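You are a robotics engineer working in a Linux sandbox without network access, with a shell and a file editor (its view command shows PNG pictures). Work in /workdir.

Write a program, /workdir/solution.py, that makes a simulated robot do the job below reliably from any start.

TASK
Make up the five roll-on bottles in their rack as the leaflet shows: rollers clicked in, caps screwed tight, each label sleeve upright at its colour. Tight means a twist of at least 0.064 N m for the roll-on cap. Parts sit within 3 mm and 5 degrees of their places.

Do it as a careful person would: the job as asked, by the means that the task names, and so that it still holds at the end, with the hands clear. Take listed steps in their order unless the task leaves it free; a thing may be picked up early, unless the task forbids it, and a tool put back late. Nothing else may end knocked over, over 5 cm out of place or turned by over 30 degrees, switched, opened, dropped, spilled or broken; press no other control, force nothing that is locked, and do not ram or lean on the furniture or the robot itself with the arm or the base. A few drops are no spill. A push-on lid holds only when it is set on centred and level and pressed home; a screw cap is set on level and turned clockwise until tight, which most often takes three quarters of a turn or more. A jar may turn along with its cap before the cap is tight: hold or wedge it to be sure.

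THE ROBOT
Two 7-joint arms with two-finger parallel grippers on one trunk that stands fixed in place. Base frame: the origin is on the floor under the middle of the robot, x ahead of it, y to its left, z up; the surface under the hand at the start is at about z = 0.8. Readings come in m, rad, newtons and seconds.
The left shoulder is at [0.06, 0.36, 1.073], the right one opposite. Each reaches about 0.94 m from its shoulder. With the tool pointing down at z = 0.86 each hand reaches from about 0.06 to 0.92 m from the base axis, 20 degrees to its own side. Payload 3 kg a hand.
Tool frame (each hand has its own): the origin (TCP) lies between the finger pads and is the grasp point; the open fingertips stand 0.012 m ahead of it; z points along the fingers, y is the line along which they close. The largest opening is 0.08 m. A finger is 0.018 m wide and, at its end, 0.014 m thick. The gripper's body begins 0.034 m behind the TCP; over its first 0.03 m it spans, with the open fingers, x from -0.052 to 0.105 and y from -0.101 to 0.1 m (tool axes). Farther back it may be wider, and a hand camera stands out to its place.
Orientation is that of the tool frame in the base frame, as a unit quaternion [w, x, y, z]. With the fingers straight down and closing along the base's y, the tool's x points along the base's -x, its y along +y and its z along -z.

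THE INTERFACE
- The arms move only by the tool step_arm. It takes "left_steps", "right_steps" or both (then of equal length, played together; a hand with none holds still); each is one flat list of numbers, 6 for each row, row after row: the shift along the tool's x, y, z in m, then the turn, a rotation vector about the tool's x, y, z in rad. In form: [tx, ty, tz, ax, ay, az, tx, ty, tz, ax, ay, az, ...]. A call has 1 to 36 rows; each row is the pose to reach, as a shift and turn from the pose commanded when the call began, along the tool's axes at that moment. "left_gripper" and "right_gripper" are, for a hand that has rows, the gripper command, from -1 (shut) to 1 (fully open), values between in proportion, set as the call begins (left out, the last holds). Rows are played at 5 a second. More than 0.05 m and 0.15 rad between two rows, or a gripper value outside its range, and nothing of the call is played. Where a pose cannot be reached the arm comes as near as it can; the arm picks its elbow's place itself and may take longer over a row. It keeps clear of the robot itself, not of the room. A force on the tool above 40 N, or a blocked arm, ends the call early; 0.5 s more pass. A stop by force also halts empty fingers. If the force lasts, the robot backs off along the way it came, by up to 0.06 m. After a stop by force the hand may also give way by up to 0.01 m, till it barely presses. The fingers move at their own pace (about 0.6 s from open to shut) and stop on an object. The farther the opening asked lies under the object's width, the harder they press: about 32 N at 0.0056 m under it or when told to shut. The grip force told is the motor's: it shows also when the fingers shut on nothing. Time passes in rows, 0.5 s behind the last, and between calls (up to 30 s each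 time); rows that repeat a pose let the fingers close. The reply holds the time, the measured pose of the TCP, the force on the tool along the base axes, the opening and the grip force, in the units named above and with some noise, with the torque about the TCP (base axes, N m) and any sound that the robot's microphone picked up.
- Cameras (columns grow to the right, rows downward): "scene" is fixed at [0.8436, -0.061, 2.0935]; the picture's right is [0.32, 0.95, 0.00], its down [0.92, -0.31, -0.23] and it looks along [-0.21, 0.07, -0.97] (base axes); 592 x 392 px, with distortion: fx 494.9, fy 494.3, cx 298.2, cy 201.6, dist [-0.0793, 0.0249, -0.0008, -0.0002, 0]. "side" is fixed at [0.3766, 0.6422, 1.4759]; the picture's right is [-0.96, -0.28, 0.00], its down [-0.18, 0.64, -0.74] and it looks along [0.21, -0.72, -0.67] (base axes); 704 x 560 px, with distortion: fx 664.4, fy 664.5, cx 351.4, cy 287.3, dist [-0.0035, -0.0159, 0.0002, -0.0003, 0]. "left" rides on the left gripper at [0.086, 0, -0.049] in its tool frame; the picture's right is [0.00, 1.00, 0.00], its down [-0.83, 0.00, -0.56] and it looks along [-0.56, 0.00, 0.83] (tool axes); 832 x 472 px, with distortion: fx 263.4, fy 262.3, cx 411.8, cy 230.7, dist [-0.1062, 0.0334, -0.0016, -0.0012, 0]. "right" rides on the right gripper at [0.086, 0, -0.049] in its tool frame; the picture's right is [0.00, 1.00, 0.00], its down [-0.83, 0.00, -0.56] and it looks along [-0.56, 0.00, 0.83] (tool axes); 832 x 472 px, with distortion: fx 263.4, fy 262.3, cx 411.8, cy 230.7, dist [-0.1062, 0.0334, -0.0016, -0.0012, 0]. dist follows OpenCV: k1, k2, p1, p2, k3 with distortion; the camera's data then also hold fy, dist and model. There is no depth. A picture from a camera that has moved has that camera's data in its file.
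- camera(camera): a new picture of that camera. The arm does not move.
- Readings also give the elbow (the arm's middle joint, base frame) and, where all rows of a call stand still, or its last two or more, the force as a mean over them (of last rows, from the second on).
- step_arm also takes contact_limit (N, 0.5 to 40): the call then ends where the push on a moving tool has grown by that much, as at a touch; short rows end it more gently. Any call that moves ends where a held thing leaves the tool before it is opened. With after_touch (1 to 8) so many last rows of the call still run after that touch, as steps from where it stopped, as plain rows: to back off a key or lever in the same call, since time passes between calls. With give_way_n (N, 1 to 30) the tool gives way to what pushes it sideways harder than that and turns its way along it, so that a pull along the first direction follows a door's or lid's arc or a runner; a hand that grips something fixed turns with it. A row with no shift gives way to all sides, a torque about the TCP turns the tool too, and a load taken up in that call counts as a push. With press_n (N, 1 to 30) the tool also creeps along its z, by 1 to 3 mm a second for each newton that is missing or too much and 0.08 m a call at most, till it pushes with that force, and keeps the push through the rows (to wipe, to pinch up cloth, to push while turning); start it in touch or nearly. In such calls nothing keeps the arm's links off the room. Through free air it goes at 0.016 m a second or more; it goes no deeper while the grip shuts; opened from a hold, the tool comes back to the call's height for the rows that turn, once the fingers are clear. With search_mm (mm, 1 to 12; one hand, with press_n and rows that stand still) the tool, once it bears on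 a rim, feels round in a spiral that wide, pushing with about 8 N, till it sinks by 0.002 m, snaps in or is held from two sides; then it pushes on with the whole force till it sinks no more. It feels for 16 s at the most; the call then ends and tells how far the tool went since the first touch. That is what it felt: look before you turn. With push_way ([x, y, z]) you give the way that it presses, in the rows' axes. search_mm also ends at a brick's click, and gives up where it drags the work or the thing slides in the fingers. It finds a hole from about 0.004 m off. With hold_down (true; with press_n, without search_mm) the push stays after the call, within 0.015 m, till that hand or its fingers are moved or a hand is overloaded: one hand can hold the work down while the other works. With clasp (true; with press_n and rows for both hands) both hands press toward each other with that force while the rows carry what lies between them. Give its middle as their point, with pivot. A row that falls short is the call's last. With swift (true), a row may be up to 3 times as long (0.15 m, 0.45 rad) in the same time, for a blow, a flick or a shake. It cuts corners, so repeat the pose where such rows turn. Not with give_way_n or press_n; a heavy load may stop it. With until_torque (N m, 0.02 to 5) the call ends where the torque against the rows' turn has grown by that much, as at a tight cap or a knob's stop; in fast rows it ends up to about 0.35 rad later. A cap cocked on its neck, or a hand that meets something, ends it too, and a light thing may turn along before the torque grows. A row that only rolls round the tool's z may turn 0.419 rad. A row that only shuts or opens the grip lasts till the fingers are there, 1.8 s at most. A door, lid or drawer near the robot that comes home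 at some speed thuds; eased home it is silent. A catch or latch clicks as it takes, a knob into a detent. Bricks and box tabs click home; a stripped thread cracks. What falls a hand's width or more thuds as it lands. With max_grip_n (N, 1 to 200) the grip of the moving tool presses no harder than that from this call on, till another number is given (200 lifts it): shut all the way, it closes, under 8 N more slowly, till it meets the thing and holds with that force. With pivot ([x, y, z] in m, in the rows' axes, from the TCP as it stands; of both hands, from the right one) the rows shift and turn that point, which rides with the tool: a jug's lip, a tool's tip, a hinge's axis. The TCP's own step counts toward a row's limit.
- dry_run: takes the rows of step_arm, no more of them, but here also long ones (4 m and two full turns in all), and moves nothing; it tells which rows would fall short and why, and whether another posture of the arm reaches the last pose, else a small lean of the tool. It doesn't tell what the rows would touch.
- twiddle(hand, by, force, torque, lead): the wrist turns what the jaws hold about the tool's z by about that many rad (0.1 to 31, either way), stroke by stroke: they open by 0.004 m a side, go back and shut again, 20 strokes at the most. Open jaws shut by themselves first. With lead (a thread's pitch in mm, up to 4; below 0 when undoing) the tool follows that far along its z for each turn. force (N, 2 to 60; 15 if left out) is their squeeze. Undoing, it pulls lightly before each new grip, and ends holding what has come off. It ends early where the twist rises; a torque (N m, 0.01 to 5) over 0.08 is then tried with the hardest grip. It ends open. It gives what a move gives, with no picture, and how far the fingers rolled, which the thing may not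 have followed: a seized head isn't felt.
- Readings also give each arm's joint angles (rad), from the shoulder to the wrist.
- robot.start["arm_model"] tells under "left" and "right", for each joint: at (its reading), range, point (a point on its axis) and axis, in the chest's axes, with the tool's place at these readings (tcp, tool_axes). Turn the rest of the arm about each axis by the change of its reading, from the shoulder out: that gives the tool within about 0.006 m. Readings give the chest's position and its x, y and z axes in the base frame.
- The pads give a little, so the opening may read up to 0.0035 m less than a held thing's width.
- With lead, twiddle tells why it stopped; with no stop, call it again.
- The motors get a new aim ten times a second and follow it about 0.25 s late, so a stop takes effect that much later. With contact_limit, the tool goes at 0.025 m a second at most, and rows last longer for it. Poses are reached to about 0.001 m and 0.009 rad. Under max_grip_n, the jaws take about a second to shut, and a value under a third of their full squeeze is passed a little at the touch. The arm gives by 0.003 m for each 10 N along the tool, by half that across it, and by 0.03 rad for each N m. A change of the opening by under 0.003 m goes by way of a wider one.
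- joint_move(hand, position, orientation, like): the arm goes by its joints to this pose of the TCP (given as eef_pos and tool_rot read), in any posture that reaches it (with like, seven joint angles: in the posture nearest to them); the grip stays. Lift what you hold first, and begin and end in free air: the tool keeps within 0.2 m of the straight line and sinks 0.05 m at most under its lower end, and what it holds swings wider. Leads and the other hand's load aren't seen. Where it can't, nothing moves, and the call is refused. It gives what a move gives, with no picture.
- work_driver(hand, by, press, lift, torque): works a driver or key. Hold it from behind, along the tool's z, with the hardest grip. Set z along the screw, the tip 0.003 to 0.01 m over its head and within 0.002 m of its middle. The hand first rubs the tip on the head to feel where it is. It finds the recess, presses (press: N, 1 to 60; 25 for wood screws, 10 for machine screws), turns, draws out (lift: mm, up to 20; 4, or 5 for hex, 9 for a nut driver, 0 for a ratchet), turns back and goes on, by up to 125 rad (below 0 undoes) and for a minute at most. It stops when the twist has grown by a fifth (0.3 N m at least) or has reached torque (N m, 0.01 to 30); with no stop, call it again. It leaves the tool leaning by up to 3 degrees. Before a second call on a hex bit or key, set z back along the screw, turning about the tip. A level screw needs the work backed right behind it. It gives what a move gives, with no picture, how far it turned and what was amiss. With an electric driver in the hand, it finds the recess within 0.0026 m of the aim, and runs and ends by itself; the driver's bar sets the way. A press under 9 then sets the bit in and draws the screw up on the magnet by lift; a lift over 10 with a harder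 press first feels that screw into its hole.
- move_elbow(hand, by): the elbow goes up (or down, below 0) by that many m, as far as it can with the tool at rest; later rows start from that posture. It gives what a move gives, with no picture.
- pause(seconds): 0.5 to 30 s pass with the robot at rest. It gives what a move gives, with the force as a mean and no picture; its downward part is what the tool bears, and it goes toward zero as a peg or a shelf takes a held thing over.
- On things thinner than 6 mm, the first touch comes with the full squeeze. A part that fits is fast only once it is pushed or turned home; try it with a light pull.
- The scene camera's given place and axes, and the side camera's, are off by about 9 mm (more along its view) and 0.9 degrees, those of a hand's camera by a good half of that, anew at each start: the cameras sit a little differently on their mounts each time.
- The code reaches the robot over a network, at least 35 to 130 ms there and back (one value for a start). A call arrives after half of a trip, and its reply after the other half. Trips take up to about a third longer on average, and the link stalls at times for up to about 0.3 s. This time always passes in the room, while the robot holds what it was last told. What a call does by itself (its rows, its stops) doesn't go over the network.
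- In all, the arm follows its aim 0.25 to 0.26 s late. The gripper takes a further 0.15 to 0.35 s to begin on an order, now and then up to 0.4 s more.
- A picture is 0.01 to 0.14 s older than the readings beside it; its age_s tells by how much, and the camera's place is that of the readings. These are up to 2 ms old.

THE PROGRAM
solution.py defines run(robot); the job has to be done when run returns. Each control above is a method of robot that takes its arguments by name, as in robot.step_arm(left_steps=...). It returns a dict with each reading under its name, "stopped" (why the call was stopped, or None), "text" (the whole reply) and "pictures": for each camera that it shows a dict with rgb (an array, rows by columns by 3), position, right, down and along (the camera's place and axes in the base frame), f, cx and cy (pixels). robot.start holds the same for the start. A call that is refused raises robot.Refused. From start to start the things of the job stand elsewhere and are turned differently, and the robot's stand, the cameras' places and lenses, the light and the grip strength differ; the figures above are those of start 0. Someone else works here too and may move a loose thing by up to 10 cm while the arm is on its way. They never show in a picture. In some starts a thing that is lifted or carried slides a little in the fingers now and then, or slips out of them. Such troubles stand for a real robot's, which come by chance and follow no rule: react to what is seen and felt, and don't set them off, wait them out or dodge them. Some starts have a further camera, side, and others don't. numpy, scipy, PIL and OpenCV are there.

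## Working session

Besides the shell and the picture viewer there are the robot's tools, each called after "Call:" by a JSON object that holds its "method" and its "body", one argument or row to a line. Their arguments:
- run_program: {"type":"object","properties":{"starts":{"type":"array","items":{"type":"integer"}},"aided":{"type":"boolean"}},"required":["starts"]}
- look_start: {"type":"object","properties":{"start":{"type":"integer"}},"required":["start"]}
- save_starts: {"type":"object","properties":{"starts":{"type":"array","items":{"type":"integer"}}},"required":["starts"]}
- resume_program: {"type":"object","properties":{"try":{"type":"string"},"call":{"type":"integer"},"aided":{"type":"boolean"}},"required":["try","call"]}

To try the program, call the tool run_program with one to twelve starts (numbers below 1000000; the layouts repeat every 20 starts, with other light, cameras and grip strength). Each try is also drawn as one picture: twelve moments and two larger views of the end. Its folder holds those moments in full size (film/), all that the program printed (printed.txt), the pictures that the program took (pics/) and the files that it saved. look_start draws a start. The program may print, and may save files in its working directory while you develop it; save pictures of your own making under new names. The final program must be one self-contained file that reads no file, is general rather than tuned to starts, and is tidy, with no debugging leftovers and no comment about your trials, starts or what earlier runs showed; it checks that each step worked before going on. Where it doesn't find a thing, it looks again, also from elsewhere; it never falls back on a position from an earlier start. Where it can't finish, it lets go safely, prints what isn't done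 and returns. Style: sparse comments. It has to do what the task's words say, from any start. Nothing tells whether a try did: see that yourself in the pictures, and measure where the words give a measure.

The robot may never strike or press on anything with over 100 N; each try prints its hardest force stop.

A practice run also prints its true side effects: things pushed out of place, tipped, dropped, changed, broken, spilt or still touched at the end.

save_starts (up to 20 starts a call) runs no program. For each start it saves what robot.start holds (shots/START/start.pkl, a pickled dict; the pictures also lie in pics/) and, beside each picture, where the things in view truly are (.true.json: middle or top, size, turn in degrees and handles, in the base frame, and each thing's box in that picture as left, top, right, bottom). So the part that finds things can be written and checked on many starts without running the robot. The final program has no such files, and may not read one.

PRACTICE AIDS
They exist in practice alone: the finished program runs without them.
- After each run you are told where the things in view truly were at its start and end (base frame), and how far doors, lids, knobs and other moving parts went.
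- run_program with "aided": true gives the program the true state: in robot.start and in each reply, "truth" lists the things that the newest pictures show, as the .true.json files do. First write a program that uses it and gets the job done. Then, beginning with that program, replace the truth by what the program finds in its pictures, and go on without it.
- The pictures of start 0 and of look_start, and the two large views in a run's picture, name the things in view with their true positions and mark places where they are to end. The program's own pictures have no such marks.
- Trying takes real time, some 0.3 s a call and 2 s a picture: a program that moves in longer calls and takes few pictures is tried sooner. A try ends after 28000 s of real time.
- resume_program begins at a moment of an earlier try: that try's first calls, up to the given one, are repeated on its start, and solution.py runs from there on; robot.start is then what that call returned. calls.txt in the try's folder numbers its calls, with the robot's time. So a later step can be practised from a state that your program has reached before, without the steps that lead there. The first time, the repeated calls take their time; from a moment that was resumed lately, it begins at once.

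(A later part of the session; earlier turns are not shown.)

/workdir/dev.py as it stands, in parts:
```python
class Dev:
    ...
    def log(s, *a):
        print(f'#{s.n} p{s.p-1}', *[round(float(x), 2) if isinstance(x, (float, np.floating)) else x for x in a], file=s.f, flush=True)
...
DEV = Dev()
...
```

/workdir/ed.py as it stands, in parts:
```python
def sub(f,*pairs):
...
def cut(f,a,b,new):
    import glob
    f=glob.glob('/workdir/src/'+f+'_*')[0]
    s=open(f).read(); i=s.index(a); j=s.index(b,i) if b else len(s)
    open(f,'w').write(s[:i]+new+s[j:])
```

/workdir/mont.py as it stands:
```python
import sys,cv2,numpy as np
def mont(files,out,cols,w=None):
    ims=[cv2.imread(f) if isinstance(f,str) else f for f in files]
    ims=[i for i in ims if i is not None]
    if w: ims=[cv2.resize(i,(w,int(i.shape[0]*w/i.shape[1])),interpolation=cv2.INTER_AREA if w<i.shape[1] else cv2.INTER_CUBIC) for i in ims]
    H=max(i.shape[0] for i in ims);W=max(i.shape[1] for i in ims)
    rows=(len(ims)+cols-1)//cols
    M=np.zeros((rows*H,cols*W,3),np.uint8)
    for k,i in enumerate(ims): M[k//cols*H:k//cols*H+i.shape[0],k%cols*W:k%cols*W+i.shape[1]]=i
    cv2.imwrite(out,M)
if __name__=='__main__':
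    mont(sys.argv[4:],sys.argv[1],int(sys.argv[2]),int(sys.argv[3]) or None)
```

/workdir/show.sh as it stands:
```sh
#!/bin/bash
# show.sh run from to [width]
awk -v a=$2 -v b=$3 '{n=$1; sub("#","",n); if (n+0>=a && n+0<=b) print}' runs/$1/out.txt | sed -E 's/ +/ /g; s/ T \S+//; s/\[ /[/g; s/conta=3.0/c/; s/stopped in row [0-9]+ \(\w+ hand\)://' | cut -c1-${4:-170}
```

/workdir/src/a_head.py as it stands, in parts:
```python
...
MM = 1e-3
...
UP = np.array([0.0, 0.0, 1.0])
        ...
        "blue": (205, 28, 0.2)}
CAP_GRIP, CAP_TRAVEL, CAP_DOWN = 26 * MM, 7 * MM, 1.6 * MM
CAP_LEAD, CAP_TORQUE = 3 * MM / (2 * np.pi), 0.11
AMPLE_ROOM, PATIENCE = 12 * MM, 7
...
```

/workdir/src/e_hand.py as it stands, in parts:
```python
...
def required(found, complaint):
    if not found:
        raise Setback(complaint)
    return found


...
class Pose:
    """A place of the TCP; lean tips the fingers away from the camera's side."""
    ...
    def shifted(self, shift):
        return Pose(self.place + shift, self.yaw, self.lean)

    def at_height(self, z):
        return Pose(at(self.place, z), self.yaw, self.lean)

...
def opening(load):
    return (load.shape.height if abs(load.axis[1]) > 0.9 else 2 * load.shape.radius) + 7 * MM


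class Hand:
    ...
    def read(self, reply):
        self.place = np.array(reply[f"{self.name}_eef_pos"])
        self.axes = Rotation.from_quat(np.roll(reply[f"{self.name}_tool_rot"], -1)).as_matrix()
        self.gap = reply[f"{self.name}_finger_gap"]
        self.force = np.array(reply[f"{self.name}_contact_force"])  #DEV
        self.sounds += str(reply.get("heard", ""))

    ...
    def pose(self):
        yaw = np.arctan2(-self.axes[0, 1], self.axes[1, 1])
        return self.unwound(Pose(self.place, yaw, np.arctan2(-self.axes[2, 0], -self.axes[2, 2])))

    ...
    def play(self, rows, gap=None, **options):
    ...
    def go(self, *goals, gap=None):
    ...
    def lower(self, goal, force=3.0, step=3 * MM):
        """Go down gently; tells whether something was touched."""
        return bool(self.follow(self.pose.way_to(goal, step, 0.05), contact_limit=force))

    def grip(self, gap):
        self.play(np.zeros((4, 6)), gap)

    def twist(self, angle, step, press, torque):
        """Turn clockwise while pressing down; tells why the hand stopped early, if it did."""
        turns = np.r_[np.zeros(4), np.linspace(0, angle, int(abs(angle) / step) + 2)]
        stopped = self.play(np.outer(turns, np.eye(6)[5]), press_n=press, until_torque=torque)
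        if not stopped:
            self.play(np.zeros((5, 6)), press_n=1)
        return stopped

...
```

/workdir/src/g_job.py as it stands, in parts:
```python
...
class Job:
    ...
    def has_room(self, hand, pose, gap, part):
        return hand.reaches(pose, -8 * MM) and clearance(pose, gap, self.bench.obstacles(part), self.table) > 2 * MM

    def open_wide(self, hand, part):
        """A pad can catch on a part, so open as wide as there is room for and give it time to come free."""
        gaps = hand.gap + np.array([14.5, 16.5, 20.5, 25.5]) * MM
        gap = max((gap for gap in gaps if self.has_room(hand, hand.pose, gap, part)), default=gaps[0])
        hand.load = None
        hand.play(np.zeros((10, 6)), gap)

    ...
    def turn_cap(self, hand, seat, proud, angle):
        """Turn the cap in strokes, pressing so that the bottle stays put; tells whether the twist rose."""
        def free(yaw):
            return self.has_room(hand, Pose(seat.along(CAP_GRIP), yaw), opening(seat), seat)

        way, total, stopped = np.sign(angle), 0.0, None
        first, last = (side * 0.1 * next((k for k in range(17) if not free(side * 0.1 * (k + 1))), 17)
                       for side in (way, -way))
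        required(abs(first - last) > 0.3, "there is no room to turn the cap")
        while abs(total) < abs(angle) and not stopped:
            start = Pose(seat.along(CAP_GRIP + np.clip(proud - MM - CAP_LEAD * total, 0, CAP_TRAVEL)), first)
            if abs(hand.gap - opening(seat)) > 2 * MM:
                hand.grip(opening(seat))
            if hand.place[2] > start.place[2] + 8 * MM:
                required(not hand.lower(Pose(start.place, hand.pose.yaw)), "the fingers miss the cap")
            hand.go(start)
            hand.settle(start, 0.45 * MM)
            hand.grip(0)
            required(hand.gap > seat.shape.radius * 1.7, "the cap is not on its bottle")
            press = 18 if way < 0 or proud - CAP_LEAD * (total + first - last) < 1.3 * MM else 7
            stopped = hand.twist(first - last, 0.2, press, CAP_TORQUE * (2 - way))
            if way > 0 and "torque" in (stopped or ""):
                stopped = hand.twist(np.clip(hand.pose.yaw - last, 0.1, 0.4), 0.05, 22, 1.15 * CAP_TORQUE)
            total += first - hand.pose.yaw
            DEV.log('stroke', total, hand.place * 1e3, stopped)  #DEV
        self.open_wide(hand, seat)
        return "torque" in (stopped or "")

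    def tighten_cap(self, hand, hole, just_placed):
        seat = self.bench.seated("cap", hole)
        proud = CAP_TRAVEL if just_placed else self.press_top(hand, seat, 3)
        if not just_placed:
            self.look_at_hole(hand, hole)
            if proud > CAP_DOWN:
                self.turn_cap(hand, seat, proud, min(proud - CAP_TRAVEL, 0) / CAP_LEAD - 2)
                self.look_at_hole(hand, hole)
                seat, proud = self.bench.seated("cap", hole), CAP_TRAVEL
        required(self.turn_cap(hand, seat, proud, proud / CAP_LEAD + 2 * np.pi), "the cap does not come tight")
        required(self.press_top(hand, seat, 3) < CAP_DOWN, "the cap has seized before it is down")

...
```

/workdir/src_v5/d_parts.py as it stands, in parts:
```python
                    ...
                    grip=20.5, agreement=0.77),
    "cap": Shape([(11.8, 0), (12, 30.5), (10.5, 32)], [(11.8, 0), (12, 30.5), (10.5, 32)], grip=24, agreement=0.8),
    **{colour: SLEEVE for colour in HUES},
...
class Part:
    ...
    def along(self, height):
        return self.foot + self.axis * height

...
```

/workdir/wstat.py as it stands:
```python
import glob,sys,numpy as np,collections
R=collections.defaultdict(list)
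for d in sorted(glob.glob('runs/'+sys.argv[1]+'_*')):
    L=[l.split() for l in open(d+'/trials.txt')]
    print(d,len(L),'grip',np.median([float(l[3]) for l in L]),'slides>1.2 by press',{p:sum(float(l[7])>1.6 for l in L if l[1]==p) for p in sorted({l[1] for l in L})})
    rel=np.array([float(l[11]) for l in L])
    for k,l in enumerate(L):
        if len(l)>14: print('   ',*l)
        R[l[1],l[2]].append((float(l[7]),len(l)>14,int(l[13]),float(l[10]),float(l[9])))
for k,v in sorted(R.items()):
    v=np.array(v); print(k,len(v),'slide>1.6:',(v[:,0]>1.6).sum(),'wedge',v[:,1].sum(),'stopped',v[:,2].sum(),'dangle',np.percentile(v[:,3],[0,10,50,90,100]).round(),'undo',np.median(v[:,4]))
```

```bash
cd /workdir
python - <<'EOF'
import re,glob,numpy as np,collections
for s in (70,74,76,50):
    L=[l.split('MOVED')[0] for l in open(f'runs/031_start{s}/out.txt') if 'until' in l and 'until=1.0' not in l]
    R=collections.defaultdict(list)
    for l in L[-63:]:
        b=re.search(r'ttle\[[^]]*\] y(-?\d+)',l);c=re.search(r' cap\[[^]]*\] y(-?\d+)',l)
        if b and c: R[re.search(r'press=(\d+)',l).group(1)].append(int(c.group(1))-int(b.group(1)))
    ref=R['25'][0]
    w=lambda v:(np.array(v)-ref+180)%360-180
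    m=min(w(R['25']))
    print(s,{k:np.percentile(w(v)-m,[0,25,50,75,100]).tolist() for k,v in R.items()})
EOF
grep -n "SETBACK" runs/031_start73/out.txt runs/031_start41/out.txt; grep -E "calibrated|rack height" runs/031_start73/out.txt
```

```text
70 {'14': [4.0, 10.0, 11.0, 12.0, 13.0], '18': [1.0, 5.0, 6.0, 7.0, 7.0], '25': [0.0, 2.0, 4.0, 5.0, 19.0]}
74 {'14': [6.0, 9.0, 10.0, 11.0, 12.0], '18': [1.0, 5.0, 6.0, 7.0, 8.0], '25': [0.0, 3.0, 3.0, 13.0, 27.0]}
76 {'14': [2.0, 8.0, 10.0, 11.0, 12.0], '18': [0.0, 5.0, 6.0, 7.0, 8.0], '25': [0.0, 1.0, 4.0, 6.0, 29.0]}
50 {'14': [6.0, 10.0, 11.0, 12.0, 13.0], '18': [5.0, 6.0, 7.0, 7.0, 8.0], '25': [0.0, 3.0, 4.0, 6.0, 37.0]}
runs/031_start73/out.txt:15:#20 p7 SETBACK the views of the rack do not agree
runs/031_start73/out.txt:197:#164 p35 SETBACK the cap does not look right
runs/031_start41/out.txt:68:#51 p17 SETBACK the bottle is not in the fingers
#10 p2 rack height 828.3
#20 p7 calibrated left [ 12.91  -9.85 -23.9   67.65 -33.24  68.39] None None
#29 p10 rack height 828.1
#39 p15 calibrated left [-1.03  3.44 -0.65  6.49  4.37 -2.8 ] [716.93  28.63 828.1 ] 272.6
#56 p23 calibrated right [ -6.64   4.52  -2.8  -13.26   1.47  -0.76] [716.71  28.74 828.1 ] 272.62
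```

```bash
cd /workdir && ./show.sh 031_start73 155 215 200 | grep -v "found" | cut -c1-190 | head -70; awk '$2==25 && $3==21' runs/031_start50/trials.txt
```

```text
 155 t303 l [724.8 29.8 889.8] 1.30 -0.00 F [-0.3 -0.2 -0.2] g30.7 ttle[0 0 -48] y-30 t0
 156 t305 l [724.8 29.7 890.1] 1.30 -0.00 F [-0.1 -0.2 1.3] g23.0 ttle[0 0 -48] y-30 t0
 157 t308 l [725.7 27.8 887.4] 0.62 0.00 F [-0.3 0.1 2.2] g22.9 press=18 until=0.11  the torque grew by the amount asked; the commanded pose is now the measured one ttle[0 1 -45] y-30 t1
 158 t310 l [727.8 27.7 887.4] 0.59 0.01 F [-1.2 1.3 2.7] g23.0 press=22 until=0.1265  the torque grew by the amount asked; the commanded pose is now the measured one ttle[-1 1 -45] y-31 t2
#158 p34 stroke 12.71 [727.8 27.7 887.4]  the torque grew by the amount asked; the commanded pose is now the measured one
 159 t313 l [727.5 27.8 887.2] 0.59 0.01 F [0. 0.9 -0.3] g48.7 ttle[3 -5 -43] y-31 t8 MOVED bottle rack[0.721, 0.025, 0.814] y-88 t0
 160 t315 l [726.6 28.6 922.3] 0.59 0.00 F [-0.7 -0.1 0. ] g49.1 ttle[5 -9 -45] y-32 t4
 161 t317 l [726.5 28.5 922. ] 0.59 0.00 F [-0.2 0.1 -1. ] g23.3 ttle[-1 1 -45] y-32 t1
 162 t319 l [724.2 28.2 907.5] 0.59 0.00 F [-0.3 1.1 0.6] g23.3 conta=3  CONTACT ttle[0 1 -45] y-32 t1
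#162 p34 proud cap -0.6
 163 t321 l [724.6 29.7 922.3] -0.01 0.00 F [-0.7 0.7 -0.2] g50.1 ttle[1 -11 -45] y-66 t3
#164 p35 rack [4.17 -4.28 0. ] -0.26
#164 p35 seated cap 2 0.04
#164 p35 SETBACK the cap does not look right
 165 t323 l [724.7 29.8 922.2] -0.00 0.00 F [-0.8 -0.1 -0.3] g54.1 ttle[1 -13 -45] y-66 t3
 166 t326 l [529.7 349.2 959.4] -0.30 -0.00 F [0. -0.3 0.8] g79.9 MOVED roll-on bottle[0.523, 0.324, 0.914] y-83 t3
 168 t329 l [530.3 212.3 960.6] -0.30 -0.00 F [0.6 0. 0.1] g79.9 ttle[11 -15 -127] y115 t0 MOVED roll-on bottle[0.523, 0.187, 0.916] y-83 t3
 170 t331 l [529.4 69.7 958.8] -0.30 -0.00 F [0.1 0.6 -1.2] g79.9 MOVED roll-on bottle[0.523, 0.044, 0.914] y-83 t3
 172 t333 l [694.4 62.1 970.5] 0.00 -0.15 F [0.3 0. -0.5] g79.9 heard: thud MOVED roll-on bottle[0.529, 0.038, 0.834] y-86 t0
 174 t338 l [418.4 422.1 1074.4] -0.00 0.00 F [-0.6 -0.2 0.6] g79.9
 175 t340 r [528.9 -350.2 961.2] 0.30 -0.00 F [0.4 -0.1 -0.5] g79.7
 177 t342 r [531. -210.6 959.1] 0.30 -0.00 F [0.7 0.1 -1. ] g79.7
 179 t344 r [529.7 -69. 957.2] 0.30 0.00 F [-0.2 -0.6 0. ] g79.7
 181 t346 r [693.2 -14. 971.2] -0.00 -0.15 F [0.2 0. -0.4] g79.7
#182 p43 rack [0.36 -0.44 0. ] -0.01
#182 p43 LEFT RACK 2 ['bottle', 'roller', 'cap']
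#182 p43 LEFT RACK 2 ['bottle', 'roller']
#182 p43 LEFT RACK 2 ['bottle']
#182 p43 INSTALL left bottle 2 [670.04 285.55 800.1 ] [-0. 0. -1.]
 183 t366 r [417.7 -423.2 1071.2] -0.00 -0.00 F [0.2 0.6 -0.2] g79.7
 184 t369 l [669.4 282.8 896.1] -0.00 0.00 F [0.2 -0.4 0.1] g30.7 ttle[0 3 -62] y58 t0
#185 p44 sight bottle [669.99 286.02 800.1 ] [-0.05 0.47 0. ] 0.99
 186 t371 l [670.8 287.2 887.6] -0.00 -0.00 F [0.3 -0.7 -1. ] g30.7 ttle[-2 -1 -54] y58 t0
 187 t373 l [669.3 285.3 887.5] -0.00 0.00 F [-0.3 0.1 -0.7] g30.7 ttle[0 1 -53] y58 t0
 188 t375 l [669. 286.9 846.9] 0.00 0.00 F [-0.2 -0.8 0.2] g30.7 c ttle[0 -1 -13] y58 t0
#189 p45 between bottle 1.06
 190 t377 l [670.7 286.4 848.4] 0.00 -0.01 F [0.1 -0.1 0.1] g30.7 ttle[-2 0 -14] y58 t0
 191 t378 l [669.7 285.8 848.1] -0.00 -0.00 F [-0.2 0.5 0.2] g30.7 ttle[-1 0 -14] y58 t0
 192 t380 l [669.7 285.8 848. ] -0.00 -0.00 F [0.3 0.2 -0.1] g23.0 ttle[-1 0 -14] y57 t0
#192 p45 load [-0.29 0. 47.9 ] [-0. 0. -1.] 23.0
 193 t384 l [729.9 23.3 931.7] -0.00 -0.00 F [0.1 0.1 -1.1] g23.0 ttle[0 0 -14] y57 t0
 194 t386 l [728.4 24. 892.1] -0.00 -0.00 F [0.1 0.1 0.3] g23.0 c ttle[0 0 -14] y57 t0
#195 p46 rack [-0.26 0.61 0. ] 0.02
#195 p46 held bottle 0.19 1.04 23.0
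 196 t388 l [729. 26.3 878.9] -0.00 -0.00 F [0.2 -0.3 -0.5] g23.0 c ttle[0 0 -14] y57 t0
 197 t389 l [729.2 25. 878.3] 0.01 0.00 F [0.7 -0.7 -0.2] g23.0 ttle[0 0 -14] y58 t0
 198 t390 l [729.3 25.1 878.3] -0.00 -0.00 F [0.2 0.6 -0.6] g23.0 ttle[0 0 -14] y57 t0
 199 t391 l [729.3 25.1 878.3] -0.00 -0.00 F [0.5 -0.5 -0.2] g23.0 ttle[0 0 -14] y57 t0
 200 t392 l [728.5 24.6 879. ] -0.00 -0.00 F [-0.5 -0.7 -0.3] g23.0 ttle[-1 -1 -14] y57 t0
 201 t393 l [729.5 24.1 878.2] -0.00 -0.00 F [-0.2 -0.2 -0.5] g23.0 ttle[-1 0 -14] y57 t0
 202 t396 l [728.6 24.3 856.1] 0.01 0.00 F [0. -0.1 0.7] g23.0 c  CONTACT ttle[-1 0 -14] y58 t0
#202 p46 short 0.1
 203 t397 l [728.6 24.3 856.1] 0.01 0.00 F [0.4 -0.5 0.3] g31.1 ttle[-1 0 -14] y58 t0
 204 t399 l [730.1 24.3 923.8] -0.00 0.00 F [-0.3 0.5 0.5] g50.2 ttle[-2 0 -82] y58 t0
#205 p47 rack [-0.19 -0.34 0. ] -0.0
#205 p47 seated bottle 2 0.97
#205 p47 INSTALL left roller 2 [595.57 75.4 800.1 ] [-0. 0. -1.]
 206 t402 l [594.7 77.6 924.3] -0.00 0.00 F [0.3 -0.2 -0.3] g22.4 sert[0 -2 -112] y30 t0
#207 p48 sight roller [595.2 75.59 800.1 ] [-0.37 0.2 0. ] 1.17
 208 t404 l [594.2 74.6 845. ] -0.00 -0.01 F [0.1 0.2 -0.2] g22.4 sert[1 1 -33] y30 t0
 209 t405 l [596.2 75.7 843.7] -0.00 0.00 F [0.1 0.2 -0.4] g22.4 sert[-1 0 -32] y30 t0
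 210 t406 l [595. 75.2 843.8] 0.01 0.00 F [0. 0.3 -0.1] g22.4 sert[0 1 -32] y30 t0
 211 t408 l [595.2 75.5 819.3] -0.00 0.00 F [0.8 1.3 0.4] g22.4 c sert[0 1 -7] y30 t0
#212 p49 between roller 0.99
 213 t410 l [595.1 75.6 819.3] -0.00 0.00 F [0.9 -0.9 -0.2] g14.9 sert[0 0 -7] y30 t0
#213 p49 load [-0.08 0. 19.2 ] [-0. 0. -1.] 14.9
 214 t413 l [729. 23.7 928.1] -0.00 -0.01 F [-0.1 0.4 0.2] g14.9 ttle[-1 0 -86] y58 t0 sert[0 0 -7] y30 t0
 215 t414 l [729.7 25.3 913.7] 0.01 -0.00 F [0.2 0. 0.6] g14.9 c ttle[-2 -1 -72] y58 t0 sert[0 0 -7] y31 t0
8 25 21 23 23.1 22.7 9.9 8.5 866.4 45 22 28 2 1 
17 25 21 24 22.7 22.7 3.9 2.0 879.8 43 -4 4 26 1 
26 25 21 24 23.4 22.7 7.7 2.1 875.2 47 9 36 24 1 
35 25 21 23 23.0 22.7 5.6 0.5 879.1 42 1 36 29 1 
44 25 21 24 22.7 22.7 2.3 0.9 881.7 48 -4 50 27 1 
53 25 21 24 23.5 22.7 10.9 2.0 872.4 38 26 66 16 1 
62 25 21 24 22.9 22.6 4.0 1.6 879.1 39 -10 40 25 1 
```

```bash
cd /workdir && python - <<'EOF'
import re,glob,numpy as np
n=0;H=[]
for d in sorted(glob.glob('runs/02[0138]_*')+glob.glob('runs/031_*')):
    L=[l.split('MOVED')[0] for l in open(d+'/out.txt').read().split('\n')]
    kind=None
    for k,l in enumerate(L):
        m=re.search(r'(INSTALL|RELAY) \w+ (\w+)',l)
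        if m: kind=m.group(2)
        if ' short ' in l and kind=='cap' and k+2<len(L):
            r=L[k+1]
            b=re.search(r'ttle\[[^]]*\] y(-?\d+) t(\d+)',r);c=re.search(r' cap\[ *(-?\d+) +(-?\d+) +(-?\d+)\] y(-?\d+) t(\d+)',r)
            n+=1
            z=re.search(r'\[ *(\S+) +(\S+) +([\d.]+) *\]',r)
            if z: H.append(float(z.group(3))-871)
            if (b and int(b.group(2))>=2) or (c and (np.hypot(int(c.group(1)),int(c.group(2)))>=2.5 or int(c.group(5))>3)): print(d,re.sub(' +',' ',r)[:170])
print(n,np.percentile(H,[0,5,25,50,75,95,100]))
EOF
```

```text
runs/020_start28  316 t574 r [ 739.3 -101.8 893.6] 0.00 -0.00 F [ 0. 0.3 -0.6] T -0.02 g31.1 ttle[ 0 -1 -52] y-59 t3
runs/021_start21  372 t594 l [733. 151.2 893.8] 0.63 0.00 F [-0.5 -0.3 -1.5] T 0.0 g31.0 ttle[ -1 2 -52] y98 t2 sert[ -2 3 -14] y22 t2
runs/021_start37  513 t874 r [763.3 -11. 893.5] 0.73 0.00 F [ 0.2 1. -0.6] T 0.02 g31.3 ttle[ 1 -1 -50] y-68 t3 sert[ 2 -3 -12] y-122 t3
runs/023_start45  494 t890 r [731.6 -28.6 893.4] -0.73 0.00 F [-0.4 -0.3 -1.1] T -0.01 g30.9 ttle[ -2 -1 -50] y107 t3 cap[-3 -2 -6] y-116 t3 sert[ -3 -2 -12] y36 t3
runs/028_start79  381 t631 l [735.3 196.9 893.4] -0.00 0.00 F [-0.5 -0.3 -0.9] T -0.02 g31.0 ttle[ 1 1 -51] y135 t3 cap[ 1 3 -6] y-5 t3
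runs/031_start41  146 t239 l [730.6 100.9 893.7] -0.00 -0.00 F [-0.2 0.1 -0.2] T 0.03 g30.6 ttle[ -1 1 -51] y63 t3 sert[ -1 3 -13] y-79 t3
196 [21.7   22.6   23.475 23.9   24.55  49.725 51.4  ]
```

```bash
cd /workdir && cat ed.py && cp -r src src_v6 && python - <<'EOF'
exec(open('ed.py').read())
sub('a',("CAP_GRIP, CAP_TRAVEL, CAP_DOWN = 26 * MM, 7 * MM, 1.6 * MM\nCAP_LEAD, CAP_TORQUE = 3 * MM / (2 * np.pi), 0.11",
         "CAP_GRIP, CAP_TRAVEL, CAP_DOWN = 29 * MM, 7 * MM, 1.6 * MM\nCAP_LEAD, CAP_TORQUE, CAP_PRESS = 3 * MM / (2 * np.pi), 0.09, 15"))
sub('d',("(12, 30.5), (10.5, 32)], grip=24, agreement=0.8)","(12, 30.5), (10.5, 32)], grip=26.5, agreement=0.8)"))
sub('g',("""            press = 18 if way < 0 or proud - CAP_LEAD * (total + first - last) < 1.3 * MM else 7
            stopped = hand.twist(first - last, 0.2, press, CAP_TORQUE * (2 - way))
            if way > 0 and "torque" in (stopped or ""):
                stopped = hand.twist(np.clip(hand.pose.yaw - last, 0.1, 0.4), 0.05, 22, 1.15 * CAP_TORQUE)
            total += first - hand.pose.yaw
            DEV.log('stroke', total, hand.place * 1e3, stopped)  #DEV
        self.open_wide(hand, seat)
        return "torque" in (stopped or "")
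""","""            stroke = first - last - 0.2 * way
            press = CAP_PRESS * (1.3 if way < 0 else 1 if proud - CAP_LEAD * (total + stroke) < 1.5 * MM else 0.5)
            stopped = hand.twist(stroke, 0.2, press, CAP_TORQUE * (2 - way))
            if way > 0 and "torque" in (stopped or ""):
                stopped = hand.twist(np.clip(hand.pose.yaw - last, 0.2, 0.4), 0.05, CAP_PRESS, CAP_TORQUE)
            total += first - hand.pose.yaw
            DEV.log('stroke', total, hand.place * 1e3, stopped)  #DEV
            if hand.place[2] < start.place[2] - CAP_LEAD * (first - hand.pose.yaw) - 3.5 * MM:
                self.free_cap(hand, seat)
        self.open_wide(hand, seat)
        return "torque" in (stopped or "")

    def free_cap(self, hand, seat):
        \"\"\"The rim of a cap that has slid up between the pads can lodge behind one: push the open fingers past it.\"\"\"
        yaws = sorted(np.arange(-1.5, 1.6, 0.1), key=lambda yaw: abs(yaw - hand.pose.yaw))
        gap, poses = opening(seat) + 9 * MM, (Pose(seat.along(5 * MM), yaw) for yaw in yaws)
        deep = next((pose for pose in poses if self.has_room(hand, pose, gap, seat)), hand.pose.shifted(UP * -6 * MM))
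        hand.grip(opening(seat))
        hand.go(Pose(hand.place, deep.yaw))
        hand.grip(gap)
        hand.lower(deep, 32)
        DEV.log('FREED', hand.place * 1e3, hand.force)  #DEV
        hand.play(np.zeros((5, 6)), press_n=1) if hand.place[2] > deep.place[2] + 3 * MM else None
        hand.go(deep.at_height(seat.along(CAP_GRIP)[2]))
"""))
sub('g',('required(abs(first - last) > 0.3, "there is no room to turn the cap")','required(abs(first - last) > 0.5, "there is no room to turn the cap")'))
EOF
grep -n "sink(88" -B1 runs/031_start*/trials.txt; grep -n "conta=36" runs/031_start70/out.txt | cut -c1-200;  grep -n "conta=36" -A8 runs/031_start76/out.txt | sed -n 10,22p | cut -c1-220
```

```text
def sub(f,*pairs):
    import glob
    f=glob.glob('/workdir/src/'+f+'_*')[0] if len(f)==1 else f
    s=open(f).read()
    for a,b in pairs:
        assert a in s,a
        s=s.replace(a,b)
    open(f,'w').write(s)

def cut(f,a,b,new):
    import glob
    f=glob.glob('/workdir/src/'+f+'_*')[0]
    s=open(f).read(); i=s.index(a); j=s.index(b,i) if b else len(s)
    open(f,'w').write(s[:i]+new+s[j:])
runs/031_start70/trials.txt-20-19 18 26 24 22.5 22.4 0.0 0.6 890.6 46 -5 34 2 1 
runs/031_start70/trials.txt:21:20 25 26 24 22.8 22.3 0.3 2.3 887.6 47 -2 32 25 1 WEDGE sink(886.2,26) twist(862.8) freed
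--
runs/031_start76/trials.txt-32-31 18 29.5 20 22.7 22.6 0.3 0.5 893.3 49 -5 69 16 1 
runs/031_start76/trials.txt:33:32 25 29.5 20 22.5 22.6 6.4 0.5 887.3 44 3 73 18 1 WEDGE sink(885.5,26) twist(862.7) freed
231:   200 t371 l [785.8  50.5 868.9] 0.27 0.01 F [ 0.5 -0.3  1.2] T -0.01 g39.9 conta=36 ttle[ -1   1 -27] y-37 t1 sert[-1  1 11] y-59 t1  cap[-1  1 12] y-142 t1
352:   321 t582 l [789.2  47.1 886.2] 0.33 0.02 F [-1.6  2.  25.8] T 0.01 g40.1 conta=36 ttle[ -2   3 -44] y-66 t6 sert[-2  7 -6] y-89 t6  cap[-2  7 -5] y-173 t6
497:   466 t841 l [791.2  43.7 868.1] 0.40 0.01 F [-0.5  0.3  1.6] T 0.0 g39.7 conta=36 ttle[  0  -1 -26] y-72 t1 sert[ 0 -1 12] y-94 t1  cap[ 0 -1 13] y-178 t1
--
425:   390 t731 l [798.9 100.7 885.5] -0.13 0.02 F [-3.2  1.  25.7] T -0.02 g39.5 conta=36 ttle[ -3  -1 -42] y-55 t8  cap[-2 -7 -4] y-54 t8 sert[-2 -7 -5] y142 t8
426-   391 t733 l [798.8  99.  886.3] -0.13 0.03 F [-3.5 -2.6 27.3] T -0.01 g30.6 ttle[ -3   2 -44] y-55 t6  cap[-2 -2 -5] y-53 t6 sert[-2 -2 -6] y143 t6
427-   392 t736 l [798.6 102.6 862.2] -0.62 0.02 F [-2.6  0.9 16.5] T 0.06 g29.6 press=28 ttle[ -4   0 -20] y-67 t1  cap[-3  0 18] y-71 t1 sert[-3  0 18] y131 t1
428-   393 t740 l [799.3 102.4 862.1] -0.13 0.02 F [-5.9  1.5 27.5] T -0.06 g29.6 press=28 ttle[ -3   0 -20] y-56 t1  cap[-2  0 18] y-44 t1 sert[-2  0 18] y142 t1
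429-   394 t741 l [796.9 104.  862.7] -0.13 0.01 F [ 0.6 -0.5  0.9] T -0.01 g29.6 press=1 ttle[ -2  -2 -21] y-55 t1  cap[-2 -1 18] y-43 t1 sert[-2 -1 17] y142 t1
430-   395 t743 l [796.8 104.  862.7] -0.12 0.01 F [ 0.6  0.4 -0.3] T 0.03 g39.6 ttle[ -2  -2 -21] y-55 t0  cap[-2 -2 18] y-43 t0 sert[-2 -2 17] y142 t0
431-   396 t744 l [794.9 103.2 884.4] -0.29 0.00 F [-0.8 -1.1  0.3] T 0.0 g39.6 ttle[  0  -1 -42] y-55 t0  cap[ 0 -1 -3] y-43 t0 sert[ 0 -1 -4] y142 t0
432-   397 t746 l [794.9 103.2 884.4] -0.29 0.00 F [0.5 1.  0.1] T -0.06 g23.1 ttle[  0   0 -42] y-55 t1  cap[ 0  0 -3] y-43 t1 sert[ 0  0 -4] y142 t1
433-   398 t749 l [796.6 102.6 884.1] 0.61 0.01 F [-1.8  0.7 16.1] T 0.0 g23.1 press=18 until=1.0 ttle[ -1  -1 -42] y-53 t2  cap[ 0  0 -3] y8 t2 sert[ 0  0 -4] y145 t2
--
542:   507 t952 l [799.  101.1 868.3] 0.24 -0.01 F [0.3 0.  0.4] T -0.02 g39.6 conta=36 ttle[ -2   0 -26] y-31 t0  cap[-2  0 13] y-33 t0 sert[-2  0 12] y166 t0
543-   508 t953 l [796.6  98.8 892.6] 0.11 0.00 F [-0.7  0.8 -1. ] T -0.04 g39.6 ttle[  0   2 -51] y-31 t0  cap[  0   2 -12] y-33 t0 sert[  0   2 -13] y166 t0
```

```bash
cd /workdir && python - <<'EOF'
exec(open('ed.py').read())
cut('g',"    def free_cap(self, hand, seat):","    def tighten_cap(",'''    def free_cap(self, hand, seat):
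        """The rim of a cap that has slid up between the pads can lodge behind one: push the open fingers past it."""
        def free(yaw):
            return all(self.has_room(hand, Pose(seat.along(2 * MM), yaw - turn), gap, seat) for turn in (0, 0.2))

        gap = opening(seat) + 8 * MM
        yaw = min(filter(free, np.arange(-1.5, 1.6, 0.1)), key=lambda yaw: abs(yaw - hand.pose.yaw), default=0.7)
        hand.grip(opening(seat))
        hand.go(Pose(hand.place, yaw))
        hand.grip(gap)
        hand.twist(0.2, 0.03, 29, 1)
        DEV.log('FREED', hand.place * 1e3, hand.force)  #DEV
        hand.go(Pose(seat.along(CAP_GRIP), hand.pose.yaw))

''')
sub('g',("gaps = hand.gap + np.array([14.5, 16.5, 20.5, 25.5]) * MM","gaps = opening(hand.load or part) + np.array([6.5, 8.5, 12.5, 17.5]) * MM"))
EOF
grep -n SETBACK runs/028_start7[469]/out.txt
```

```text
runs/028_start74/out.txt:168:#132 p34 SETBACK the bottle is not in the fingers
runs/028_start74/out.txt:256:#197 p52 SETBACK the roller is not in the fingers
runs/028_start76/out.txt:69:#44 p17 SETBACK the pink sleeve is not between the fingers
runs/028_start76/out.txt:124:#74 p28 SETBACK the spot is not free
runs/028_start76/out.txt:688:#477 p94 SETBACK the cap does not look right
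runs/028_start76/out.txt:731:#514 p105 SETBACK nothing bears the cap
runs/028_start76/out.txt:796:#524 p109 SETBACK something is in the left hand's way
runs/028_start76/out.txt:950:#562 p124 SETBACK something is in the way at the cap
runs/028_start76/out.txt:1018:#583 p133 SETBACK the bottle is not where it was seen
runs/028_start76/out.txt:1090:#615 p144 SETBACK a bottle is missing
runs/028_start76/out.txt:1151:#633 p152 SETBACK a bottle is missing
runs/028_start79/out.txt:125:#98 p29 SETBACK something is in the way at the roller
runs/028_start79/out.txt:187:#144 p43 SETBACK something is in the way at the roller
runs/028_start79/out.txt:223:#169 p53 SETBACK something is in the way at the roller
runs/028_start79/out.txt:441:#341 p87 SETBACK the cap is not between the fingers
```

```bash
cd /workdir && ./show.sh 028_start76 37 44 200 | grep -v found; ./show.sh 028_start76 62 76 200 | grep -v found; echo; ./show.sh 028_start74 128 133 200 | grep -v found;  ./show.sh 028_start74 193 198 200 | grep -v found; echo;  ./show.sh 028_start79 91 98 170 | grep -v found; ./show.sh 028_start79 137 144 170 | grep -v found; ./show.sh 028_start79 162 169 170 | grep -v found;  ./show.sh 028_start79 187 197 170 | grep -v found; ./show.sh 028_start79 335 341 170 | grep -v found
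```

```text
#37 p15 calibrated right [-1.04 -2.58 -11.31 -8.9 -3.91 -2.19] [782.91 111.02 828.1 ] 266.97
#37 p15 leaflet [62. 0. -28.] 0.02
#37 p15 PULL [-20. 8. 0.]
#37 p15 RELAY left pink [708.16 221.24 800.1 ] [677.65 175.15 800.1 ]
 38 t95 r [420.1 -420.3 1071.4] -0.00 -0.00 F [0.1 0.3 0.4] g79.8
 39 t98 l [707.8 220.5 890.5] -1.36 -0.00 F [0.3 0.2 0.5] g36.1 eeve[0 -1 -78] y-68 t0
#40 p16 sight pink [708.43 220.68 800.1 ] [0.28 -0.56 0. ] 0.86
 41 t100 l [708.7 221.8 846.4] -1.36 0.00 F [0. 0.4 -0.4] g36.1 eeve[-1 -2 -33] y-68 t0
 42 t101 l [708.8 220.6 846. ] -1.37 0.00 F [-1. 0.5 0.5] g36.1 eeve[-1 -1 -33] y-68 t0
 43 t103 l [708.2 220.7 824.4] -1.37 -0.01 F [-0.2 -0.7 -0.3] g36.1 c eeve[0 -1 -11] y-68 t0
#44 p17 between pink 0.0
#44 p17 SETBACK the pink sleeve is not between the fingers
#62 p25 rack [-0.55 -0.33 0. ] 0.14
#62 p25 PULL [-20. 8. 0.]
#62 p25 RELAY left pink [707.72 220.77 800.1 ] [677.65 175.15 800.1 ]
 63 t153 r [417. -421. 1074.3] 0.00 -0.00 F [-0.4 -1.2 -0.1] g79.8
 64 t156 l [707.6 217.6 894.8] -0.53 -0.00 F [-0.4 -0.2 0.1] g36.1 eeve[0 2 -82] y-68 t0
#65 p26 sight pink [708.15 220.73 800.1 ] [0.43 -0.04 0. ] 1.03
 66 t158 l [708.7 221.2 845.8] -0.53 0.00 F [0.7 -0.4 1.2] g36.1 eeve[-1 -1 -33] y-68 t0
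 67 t160 l [709.2 221.4 823.5] -0.53 0.00 F [-0.8 0.4 -0.3] g36.1 c eeve[-1 -1 -11] y-68 t0
#68 p27 between pink 0.98
 69 t161 l [708.4 220.9 824.8] -0.53 0.00 F [0.1 0.6 -0.4] g36.1 eeve[0 -1 -12] y-68 t0
 70 t163 l [708.4 220.9 824.7] -0.53 0.00 F [-0.4 0.1 -1. ] g28.2 eeve[0 0 -12] y-69 t0
#70 p27 load [0.14 0. 24.6 ] [-0. 0. -1.] 28.2
 71 t166 l [676.9 175.2 906.6] 0.32 0.00 F [-0.5 1. 0.4] g28.2 eeve[0 0 -12] y-20 t0
 72 t169 l [677.8 174.7 839.6] 0.32 0.00 F [0.4 -0.5 0.2] g28.2 c eeve[0 0 -12] y-21 t0
#73 p28 held pink 0.77 1.02 28.2
 74 t171 l [678. 174.7 833.5] 0.32 0.00 F [-0.3 -0.9 -0.2] g28.2 conta=2  CONTACT eeve[0 0 -12] y-21 t0
#74 p28 SETBACK the spot is not free
 75 t175 l [528.9 349.5 959. ] -0.30 0.00 F [-0.4 0.4 0.2] g28.2 eeve[0 1 -11] y-56 t0

 128 t229 l [545.4 347.5 888. ] 0.00 -0.00 F [0.7 0.3 0.5] g31.3 ttle[0 1 -54] y-76 t0
 129 t232 l [545.5 348.4 847.7] -0.01 -0.00 F [-0.5 0.3 -0.1] g31.3 c ttle[0 0 -14] y-76 t0
#130 p34 between bottle 0.94
 131 t234 l [545.4 348.4 847.7] -0.01 -0.00 F [-0.8 0.6 -0.3] g23.2 ttle[0 0 -14] y-76 t0
#131 p34 load [-0.23 0. 47.5 ] [-0. 0. -1.] 23.2
 132 t236 l [552.2 335.9 957.6] -0.03 0.00 F [1.2 -1.1 0.4] g0.0  the held thing left the tool; the commanded pose is now the measured one MOVED roll-on bottle[0.55, 0.4, 0.812] y-6 t90
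#132 p34 SETBACK the bottle is not in the fingers
 133 t238 l [649.2 351.5 970.1] 0.40 -0.00 F [0.5 0.5 0.3] g80.0
 193 t343 l [608.4 435. 821.2] -0.00 0.00 F [0.6 0.1 -0.3] g22.3 c sert[1 0 -9] y-24 t0
#194 p52 between roller 1.07
 195 t344 l [609.2 434.4 821.2] -0.00 -0.00 F [-0.7 0.6 -0.6] g22.3 sert[0 1 -9] y-24 t0
 196 t346 l [609.1 434.5 821.1] -0.00 -0.00 F [-0.2 -0.6 0.9] g15.1 sert[0 -1 -9] y-24 t0
#196 p52 load [-0.04 0. 20.9 ] [-0. 0. -1.] 15.1
 197 t350 l [694.1 230.9 931.2] -0.00 -0.00 F [0.8 -1.2 -0.7] g0.2 heard: thud  the held thing left the tool; the commanded pose is now the measured one MOVED roller insert[0.706, 0.268, 0.808] y26 t9
#197 p52 SETBACK the roller is not in the fingers
 198 t353 l [529.3 351.1 962.1] -0.30 -0.00 F [-0.6 0.1 -0.5] g80.2

 91 t187 l [734.9 100.7 922.4] 0.00 -0.00 F [-0.7 0.1 -0.3] g50.0 ttle[2 -1 -80] y-167 t0
#92 p27 rack [0.31 -0.13 0. ] 0.11
#92 p27 seated bottle 2 1.05
#92 p27 RELAY left roller [754.11 256.08 800.1 ] [743.73 302.68 800.1 ]
 93 t194 l [754.9 256.3 939.9] -0.74 0.55 F [0.2 0.3 -0.4] g22.8
#94 p28 sight roller [753.77 255.87 800.1 ] [-0.35 -0.21 0. ] 1.1
 95 t197 l [753.8 254.5 844.4] -0.74 0.55 F [-1.2 -0.4 0.9] g22.8
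 96 t198 l [754. 255.3 844.5] -0.73 0.55 F [-1.3 -0.1 0.8] g22.8
 97 t199 l [753.9 255.4 836.5] -0.73 0.55 F [-0.2 0.5 0.3] g22.8 c  CONTACT
#98 p29 between roller 0.89
#98 p29 SETBACK something is in the way at the roller
 137 t263 l [737.2 49.3 857.2] -0.73 0.00 F [0.7 -0.2 -0.3] g31.2 ttle[0 0 -15] y107 t0
 138 t266 l [735.4 50.4 923.4] -0.00 0.00 F [0. 0.3 0.2] g49.8 ttle[2 -1 -81] y107 t0
#139 p41 rack [0.18 0.09 0. ] 0.03
#139 p41 seated bottle 3 0.93
#139 p41 RELAY left roller [753.91 256.09 800.1 ] [743.73 302.68 800.1 ]
 140 t274 l [754.4 255.1 940.7] -0.73 0.54 F [-0.1 0.3 1.2] g22.8
#141 p42 sight roller [753.41 255.69 800.1 ] [-0.51 -0.4 0. ] 1.17
 142 t276 l [752.6 256.1 843.3] -0.73 0.55 F [0.5 -1. -0.6] g22.8
 143 t277 l [753.6 256.1 835.9] -0.73 0.55 F [0.5 0.5 0.6] g22.7 c  CONTACT
#144 p43 between roller 1.03
#144 p43 SETBACK something is in the way at the roller
#162 p51 rack [-0.8 -1.58 0. ] 0.19
#162 p51 RELAY left roller [753.87 256.1 800.1 ] [743.4 302.64 800.1 ]
 163 t312 r [419.8 -421.5 1068.8] 0.00 0.00 F [0. -0.1 0. ] g80.0
 164 t316 l [753.6 256.9 920.8] 0.42 -0.00 F [-1. -0.2 0.3] g22.8
#165 p52 sight roller [753.54 255.74 800.1 ] [-0.33 -0.37 0. ] 1.14
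 166 t318 l [755.8 259. 845.9] 0.42 -0.00 F [-0.2 -0.1 -0.2] g22.8
 167 t319 l [752.8 255.3 845. ] 0.42 0.00 F [-0.5 0.7 0.2] g22.8
 168 t320 l [753.1 255.1 839.8] 0.42 0.00 F [0.3 0.7 -1.3] g22.8 c  CONTACT
#169 p53 between roller 1.04
#169 p53 SETBACK something is in the way at the roller
#187 p61 rack [0.09 -1.8 0. ] -0.09
#187 p61 INSTALL left bottle 4 [622.76 282.71 800.1 ] [-0. 0. -1.]
 188 t352 r [416.8 -418.8 1073.7] -0.00 0.00 F [0.4 0.5 0.6] g80.0
 189 t354 l [622.3 284.5 921.1] -0.00 -0.00 F [-0.4 0.7 0.1] g31.2 ttle[1 -3 -87] y-88 t0
#190 p62 sight bottle [623.46 282.48 800.1 ] [0.7 -0.24 0. ] 1.08
 191 t356 l [623.2 281.5 890.2] -0.00 0.00 F [-0.7 1. -1. ] g31.2 ttle[0 1 -56] y-88 t0
 192 t357 l [624.5 282.6 888.3] -0.00 0.00 F [0.4 0.3 1.9] g31.2 ttle[-2 -1 -54] y-88 t0
 193 t358 l [623.4 282.8 888.2] 0.01 -0.01 F [0.5 -0.8 -0.4] g31.2 ttle[0 -1 -54] y-88 t0
 194 t361 l [622.7 282.9 847.4] -0.00 0.00 F [-0.3 -0.2 0.6] g31.2 c ttle[0 -1 -13] y-88 t0
#195 p63 between bottle 1.27
 196 t362 l [623.2 281.7 848.3] -0.00 -0.00 F [-0.4 0.3 0. ] g31.2 ttle[0 0 -14] y-88 t0
 197 t363 l [624.2 283.3 848.2] -0.00 0.00 F [0. -0.8 0.2] g31.2 ttle[-1 -1 -14] y-88 t0
#335 p85 rack [-0.11 -0.13 0. ] 0.02
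#335 p85 seated roller 4 0.97
#335 p85 INSTALL left cap 0 [608.46 -68.89 800.1 ] [-0. 0. -1.]
 336 t559 l [608.9 -68.1 923.6] 0.00 -0.01 F [0.2 0.1 -0.6] g30.8 cap[-1 -1 -108] y-20 t0
#337 p86 sight cap [608.09 -69.12 800.1 ] [-0.36 -0.24 0. ] 1.12
 338 t561 l [607.1 -69.5 850.9] 0.00 0.00 F [-0.1 -0.3 -0.1] g30.8 MOVED roll-on cap[0.64, -0.126, 0.816] y-5 t0
 339 t562 l [608.3 -69. 852.5] -0.00 0.00 F [0.2 -0.4 0.8] g30.8
 340 t564 l [607.7 -69.8 824.7] -0.00 0.00 F [-0.2 -0.7 -0.1] g30.8 c
#341 p87 between cap 0.0
#341 p87 SETBACK the cap is not between the fingers
```

```bash
cd /workdir && cat seq.py | head -30; python - <<'EOF'
import glob,cv2,numpy as np
def P(run,i):
    fs=sorted(glob.glob(f'runs/{run}/pics/*.png'),key=lambda f:int(f.split('/')[-1].split('_')[0]))
    fs=[f for f in fs if not f.split('/')[-1].startswith('000')]
    return cv2.imread(fs[i])
cv2.imwrite('tmp/w.png',np.vstack([np.hstack([P('028_start76',17),P('028_start76',28)]),np.hstack([P('028_start79',29),P('028_start79',53)])]))
EOF
grep -E "INSTALL|RELAY" runs/028_start79/out.txt | head -14; grep calibrated runs/028_start79/out.txt
```

```text
import sys,glob,cv2,json,numpy as np
from mont import mont
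d=glob.glob('runs/'+sys.argv[1])[0]
F=[x for x in sorted(glob.glob(d+'/pics/*.png'),key=lambda x:int(x.split('/')[-1].split('_')[0])) if '/000_' not in x]
C=[l.split() for l in open(d+'/calls.txt') if 'camera' in l]
if len(sys.argv)==2:
    print(len(F),len(C));print(' '.join(f"{k}:{c[0]}{f.split('_')[-1][0]}" for k,(f,c) in enumerate(zip(F,C))))
else:
    ims=[]
    for k in map(int,sys.argv[2:]):
        im=cv2.rotate(cv2.imread(F[k]),cv2.ROTATE_180).copy();cv2.putText(im,f'p{k} call {C[k][0]} {C[k][1]}s',(5,25),0,.9,(255,0,0),2);ims.append(im)
    mont(ims,'tmp/seq.png',3,620)
#37 p15 INSTALL left bottle 0 [685.42 390.82 800.1 ] [-0.  0. -1.]
#54 p19 INSTALL left bottle 1 [755.05 298.21 800.1 ] [-0.  0. -1.]
#72 p23 INSTALL left bottle 2 [649.96 337.6  800.1 ] [-0.  0. -1.]
#92 p27 RELAY left roller [754.11 256.08 800.1 ] [743.73 302.68 800.1 ]
#116 p37 INSTALL left bottle 3 [553.58 353.97 800.1 ] [-0.  0. -1.]
#139 p41 RELAY left roller [753.91 256.09 800.1 ] [743.73 302.68 800.1 ]
#162 p51 RELAY left roller [753.87 256.1  800.1 ] [743.4  302.64 800.1 ]
#187 p61 INSTALL left bottle 4 [622.76 282.71 800.1 ] [-0.  0. -1.]
#214 p65 INSTALL left roller 0 [753.83 256.12 800.1 ] [-0.  0. -1.]
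#237 p69 INSTALL left roller 1 [546.67 294.5  800.1 ] [-0.  0. -1.]
#260 p73 INSTALL left roller 2 [573.85 259.37 800.1 ] [-0.  0. -1.]
#284 p77 INSTALL left roller 3 [511.42  25.94 800.1 ] [-0.  0. -1.]
#311 p81 INSTALL left roller 4 [ 544.82 -162.3   800.1 ] [-0.  0. -1.]
#335 p85 INSTALL left cap 0 [608.46 -68.89 800.1 ] [-0.  0. -1.]
#20 p7 calibrated left [-4.15 -2.68 -6.71  2.08  2.24 -7.73] [727.95  99.98 828.1 ] 270.04
#37 p15 calibrated right [ 5.35 -2.95 -0.36 -4.46  6.02 -2.53] [728.19 100.31 828.1 ] 269.99
```

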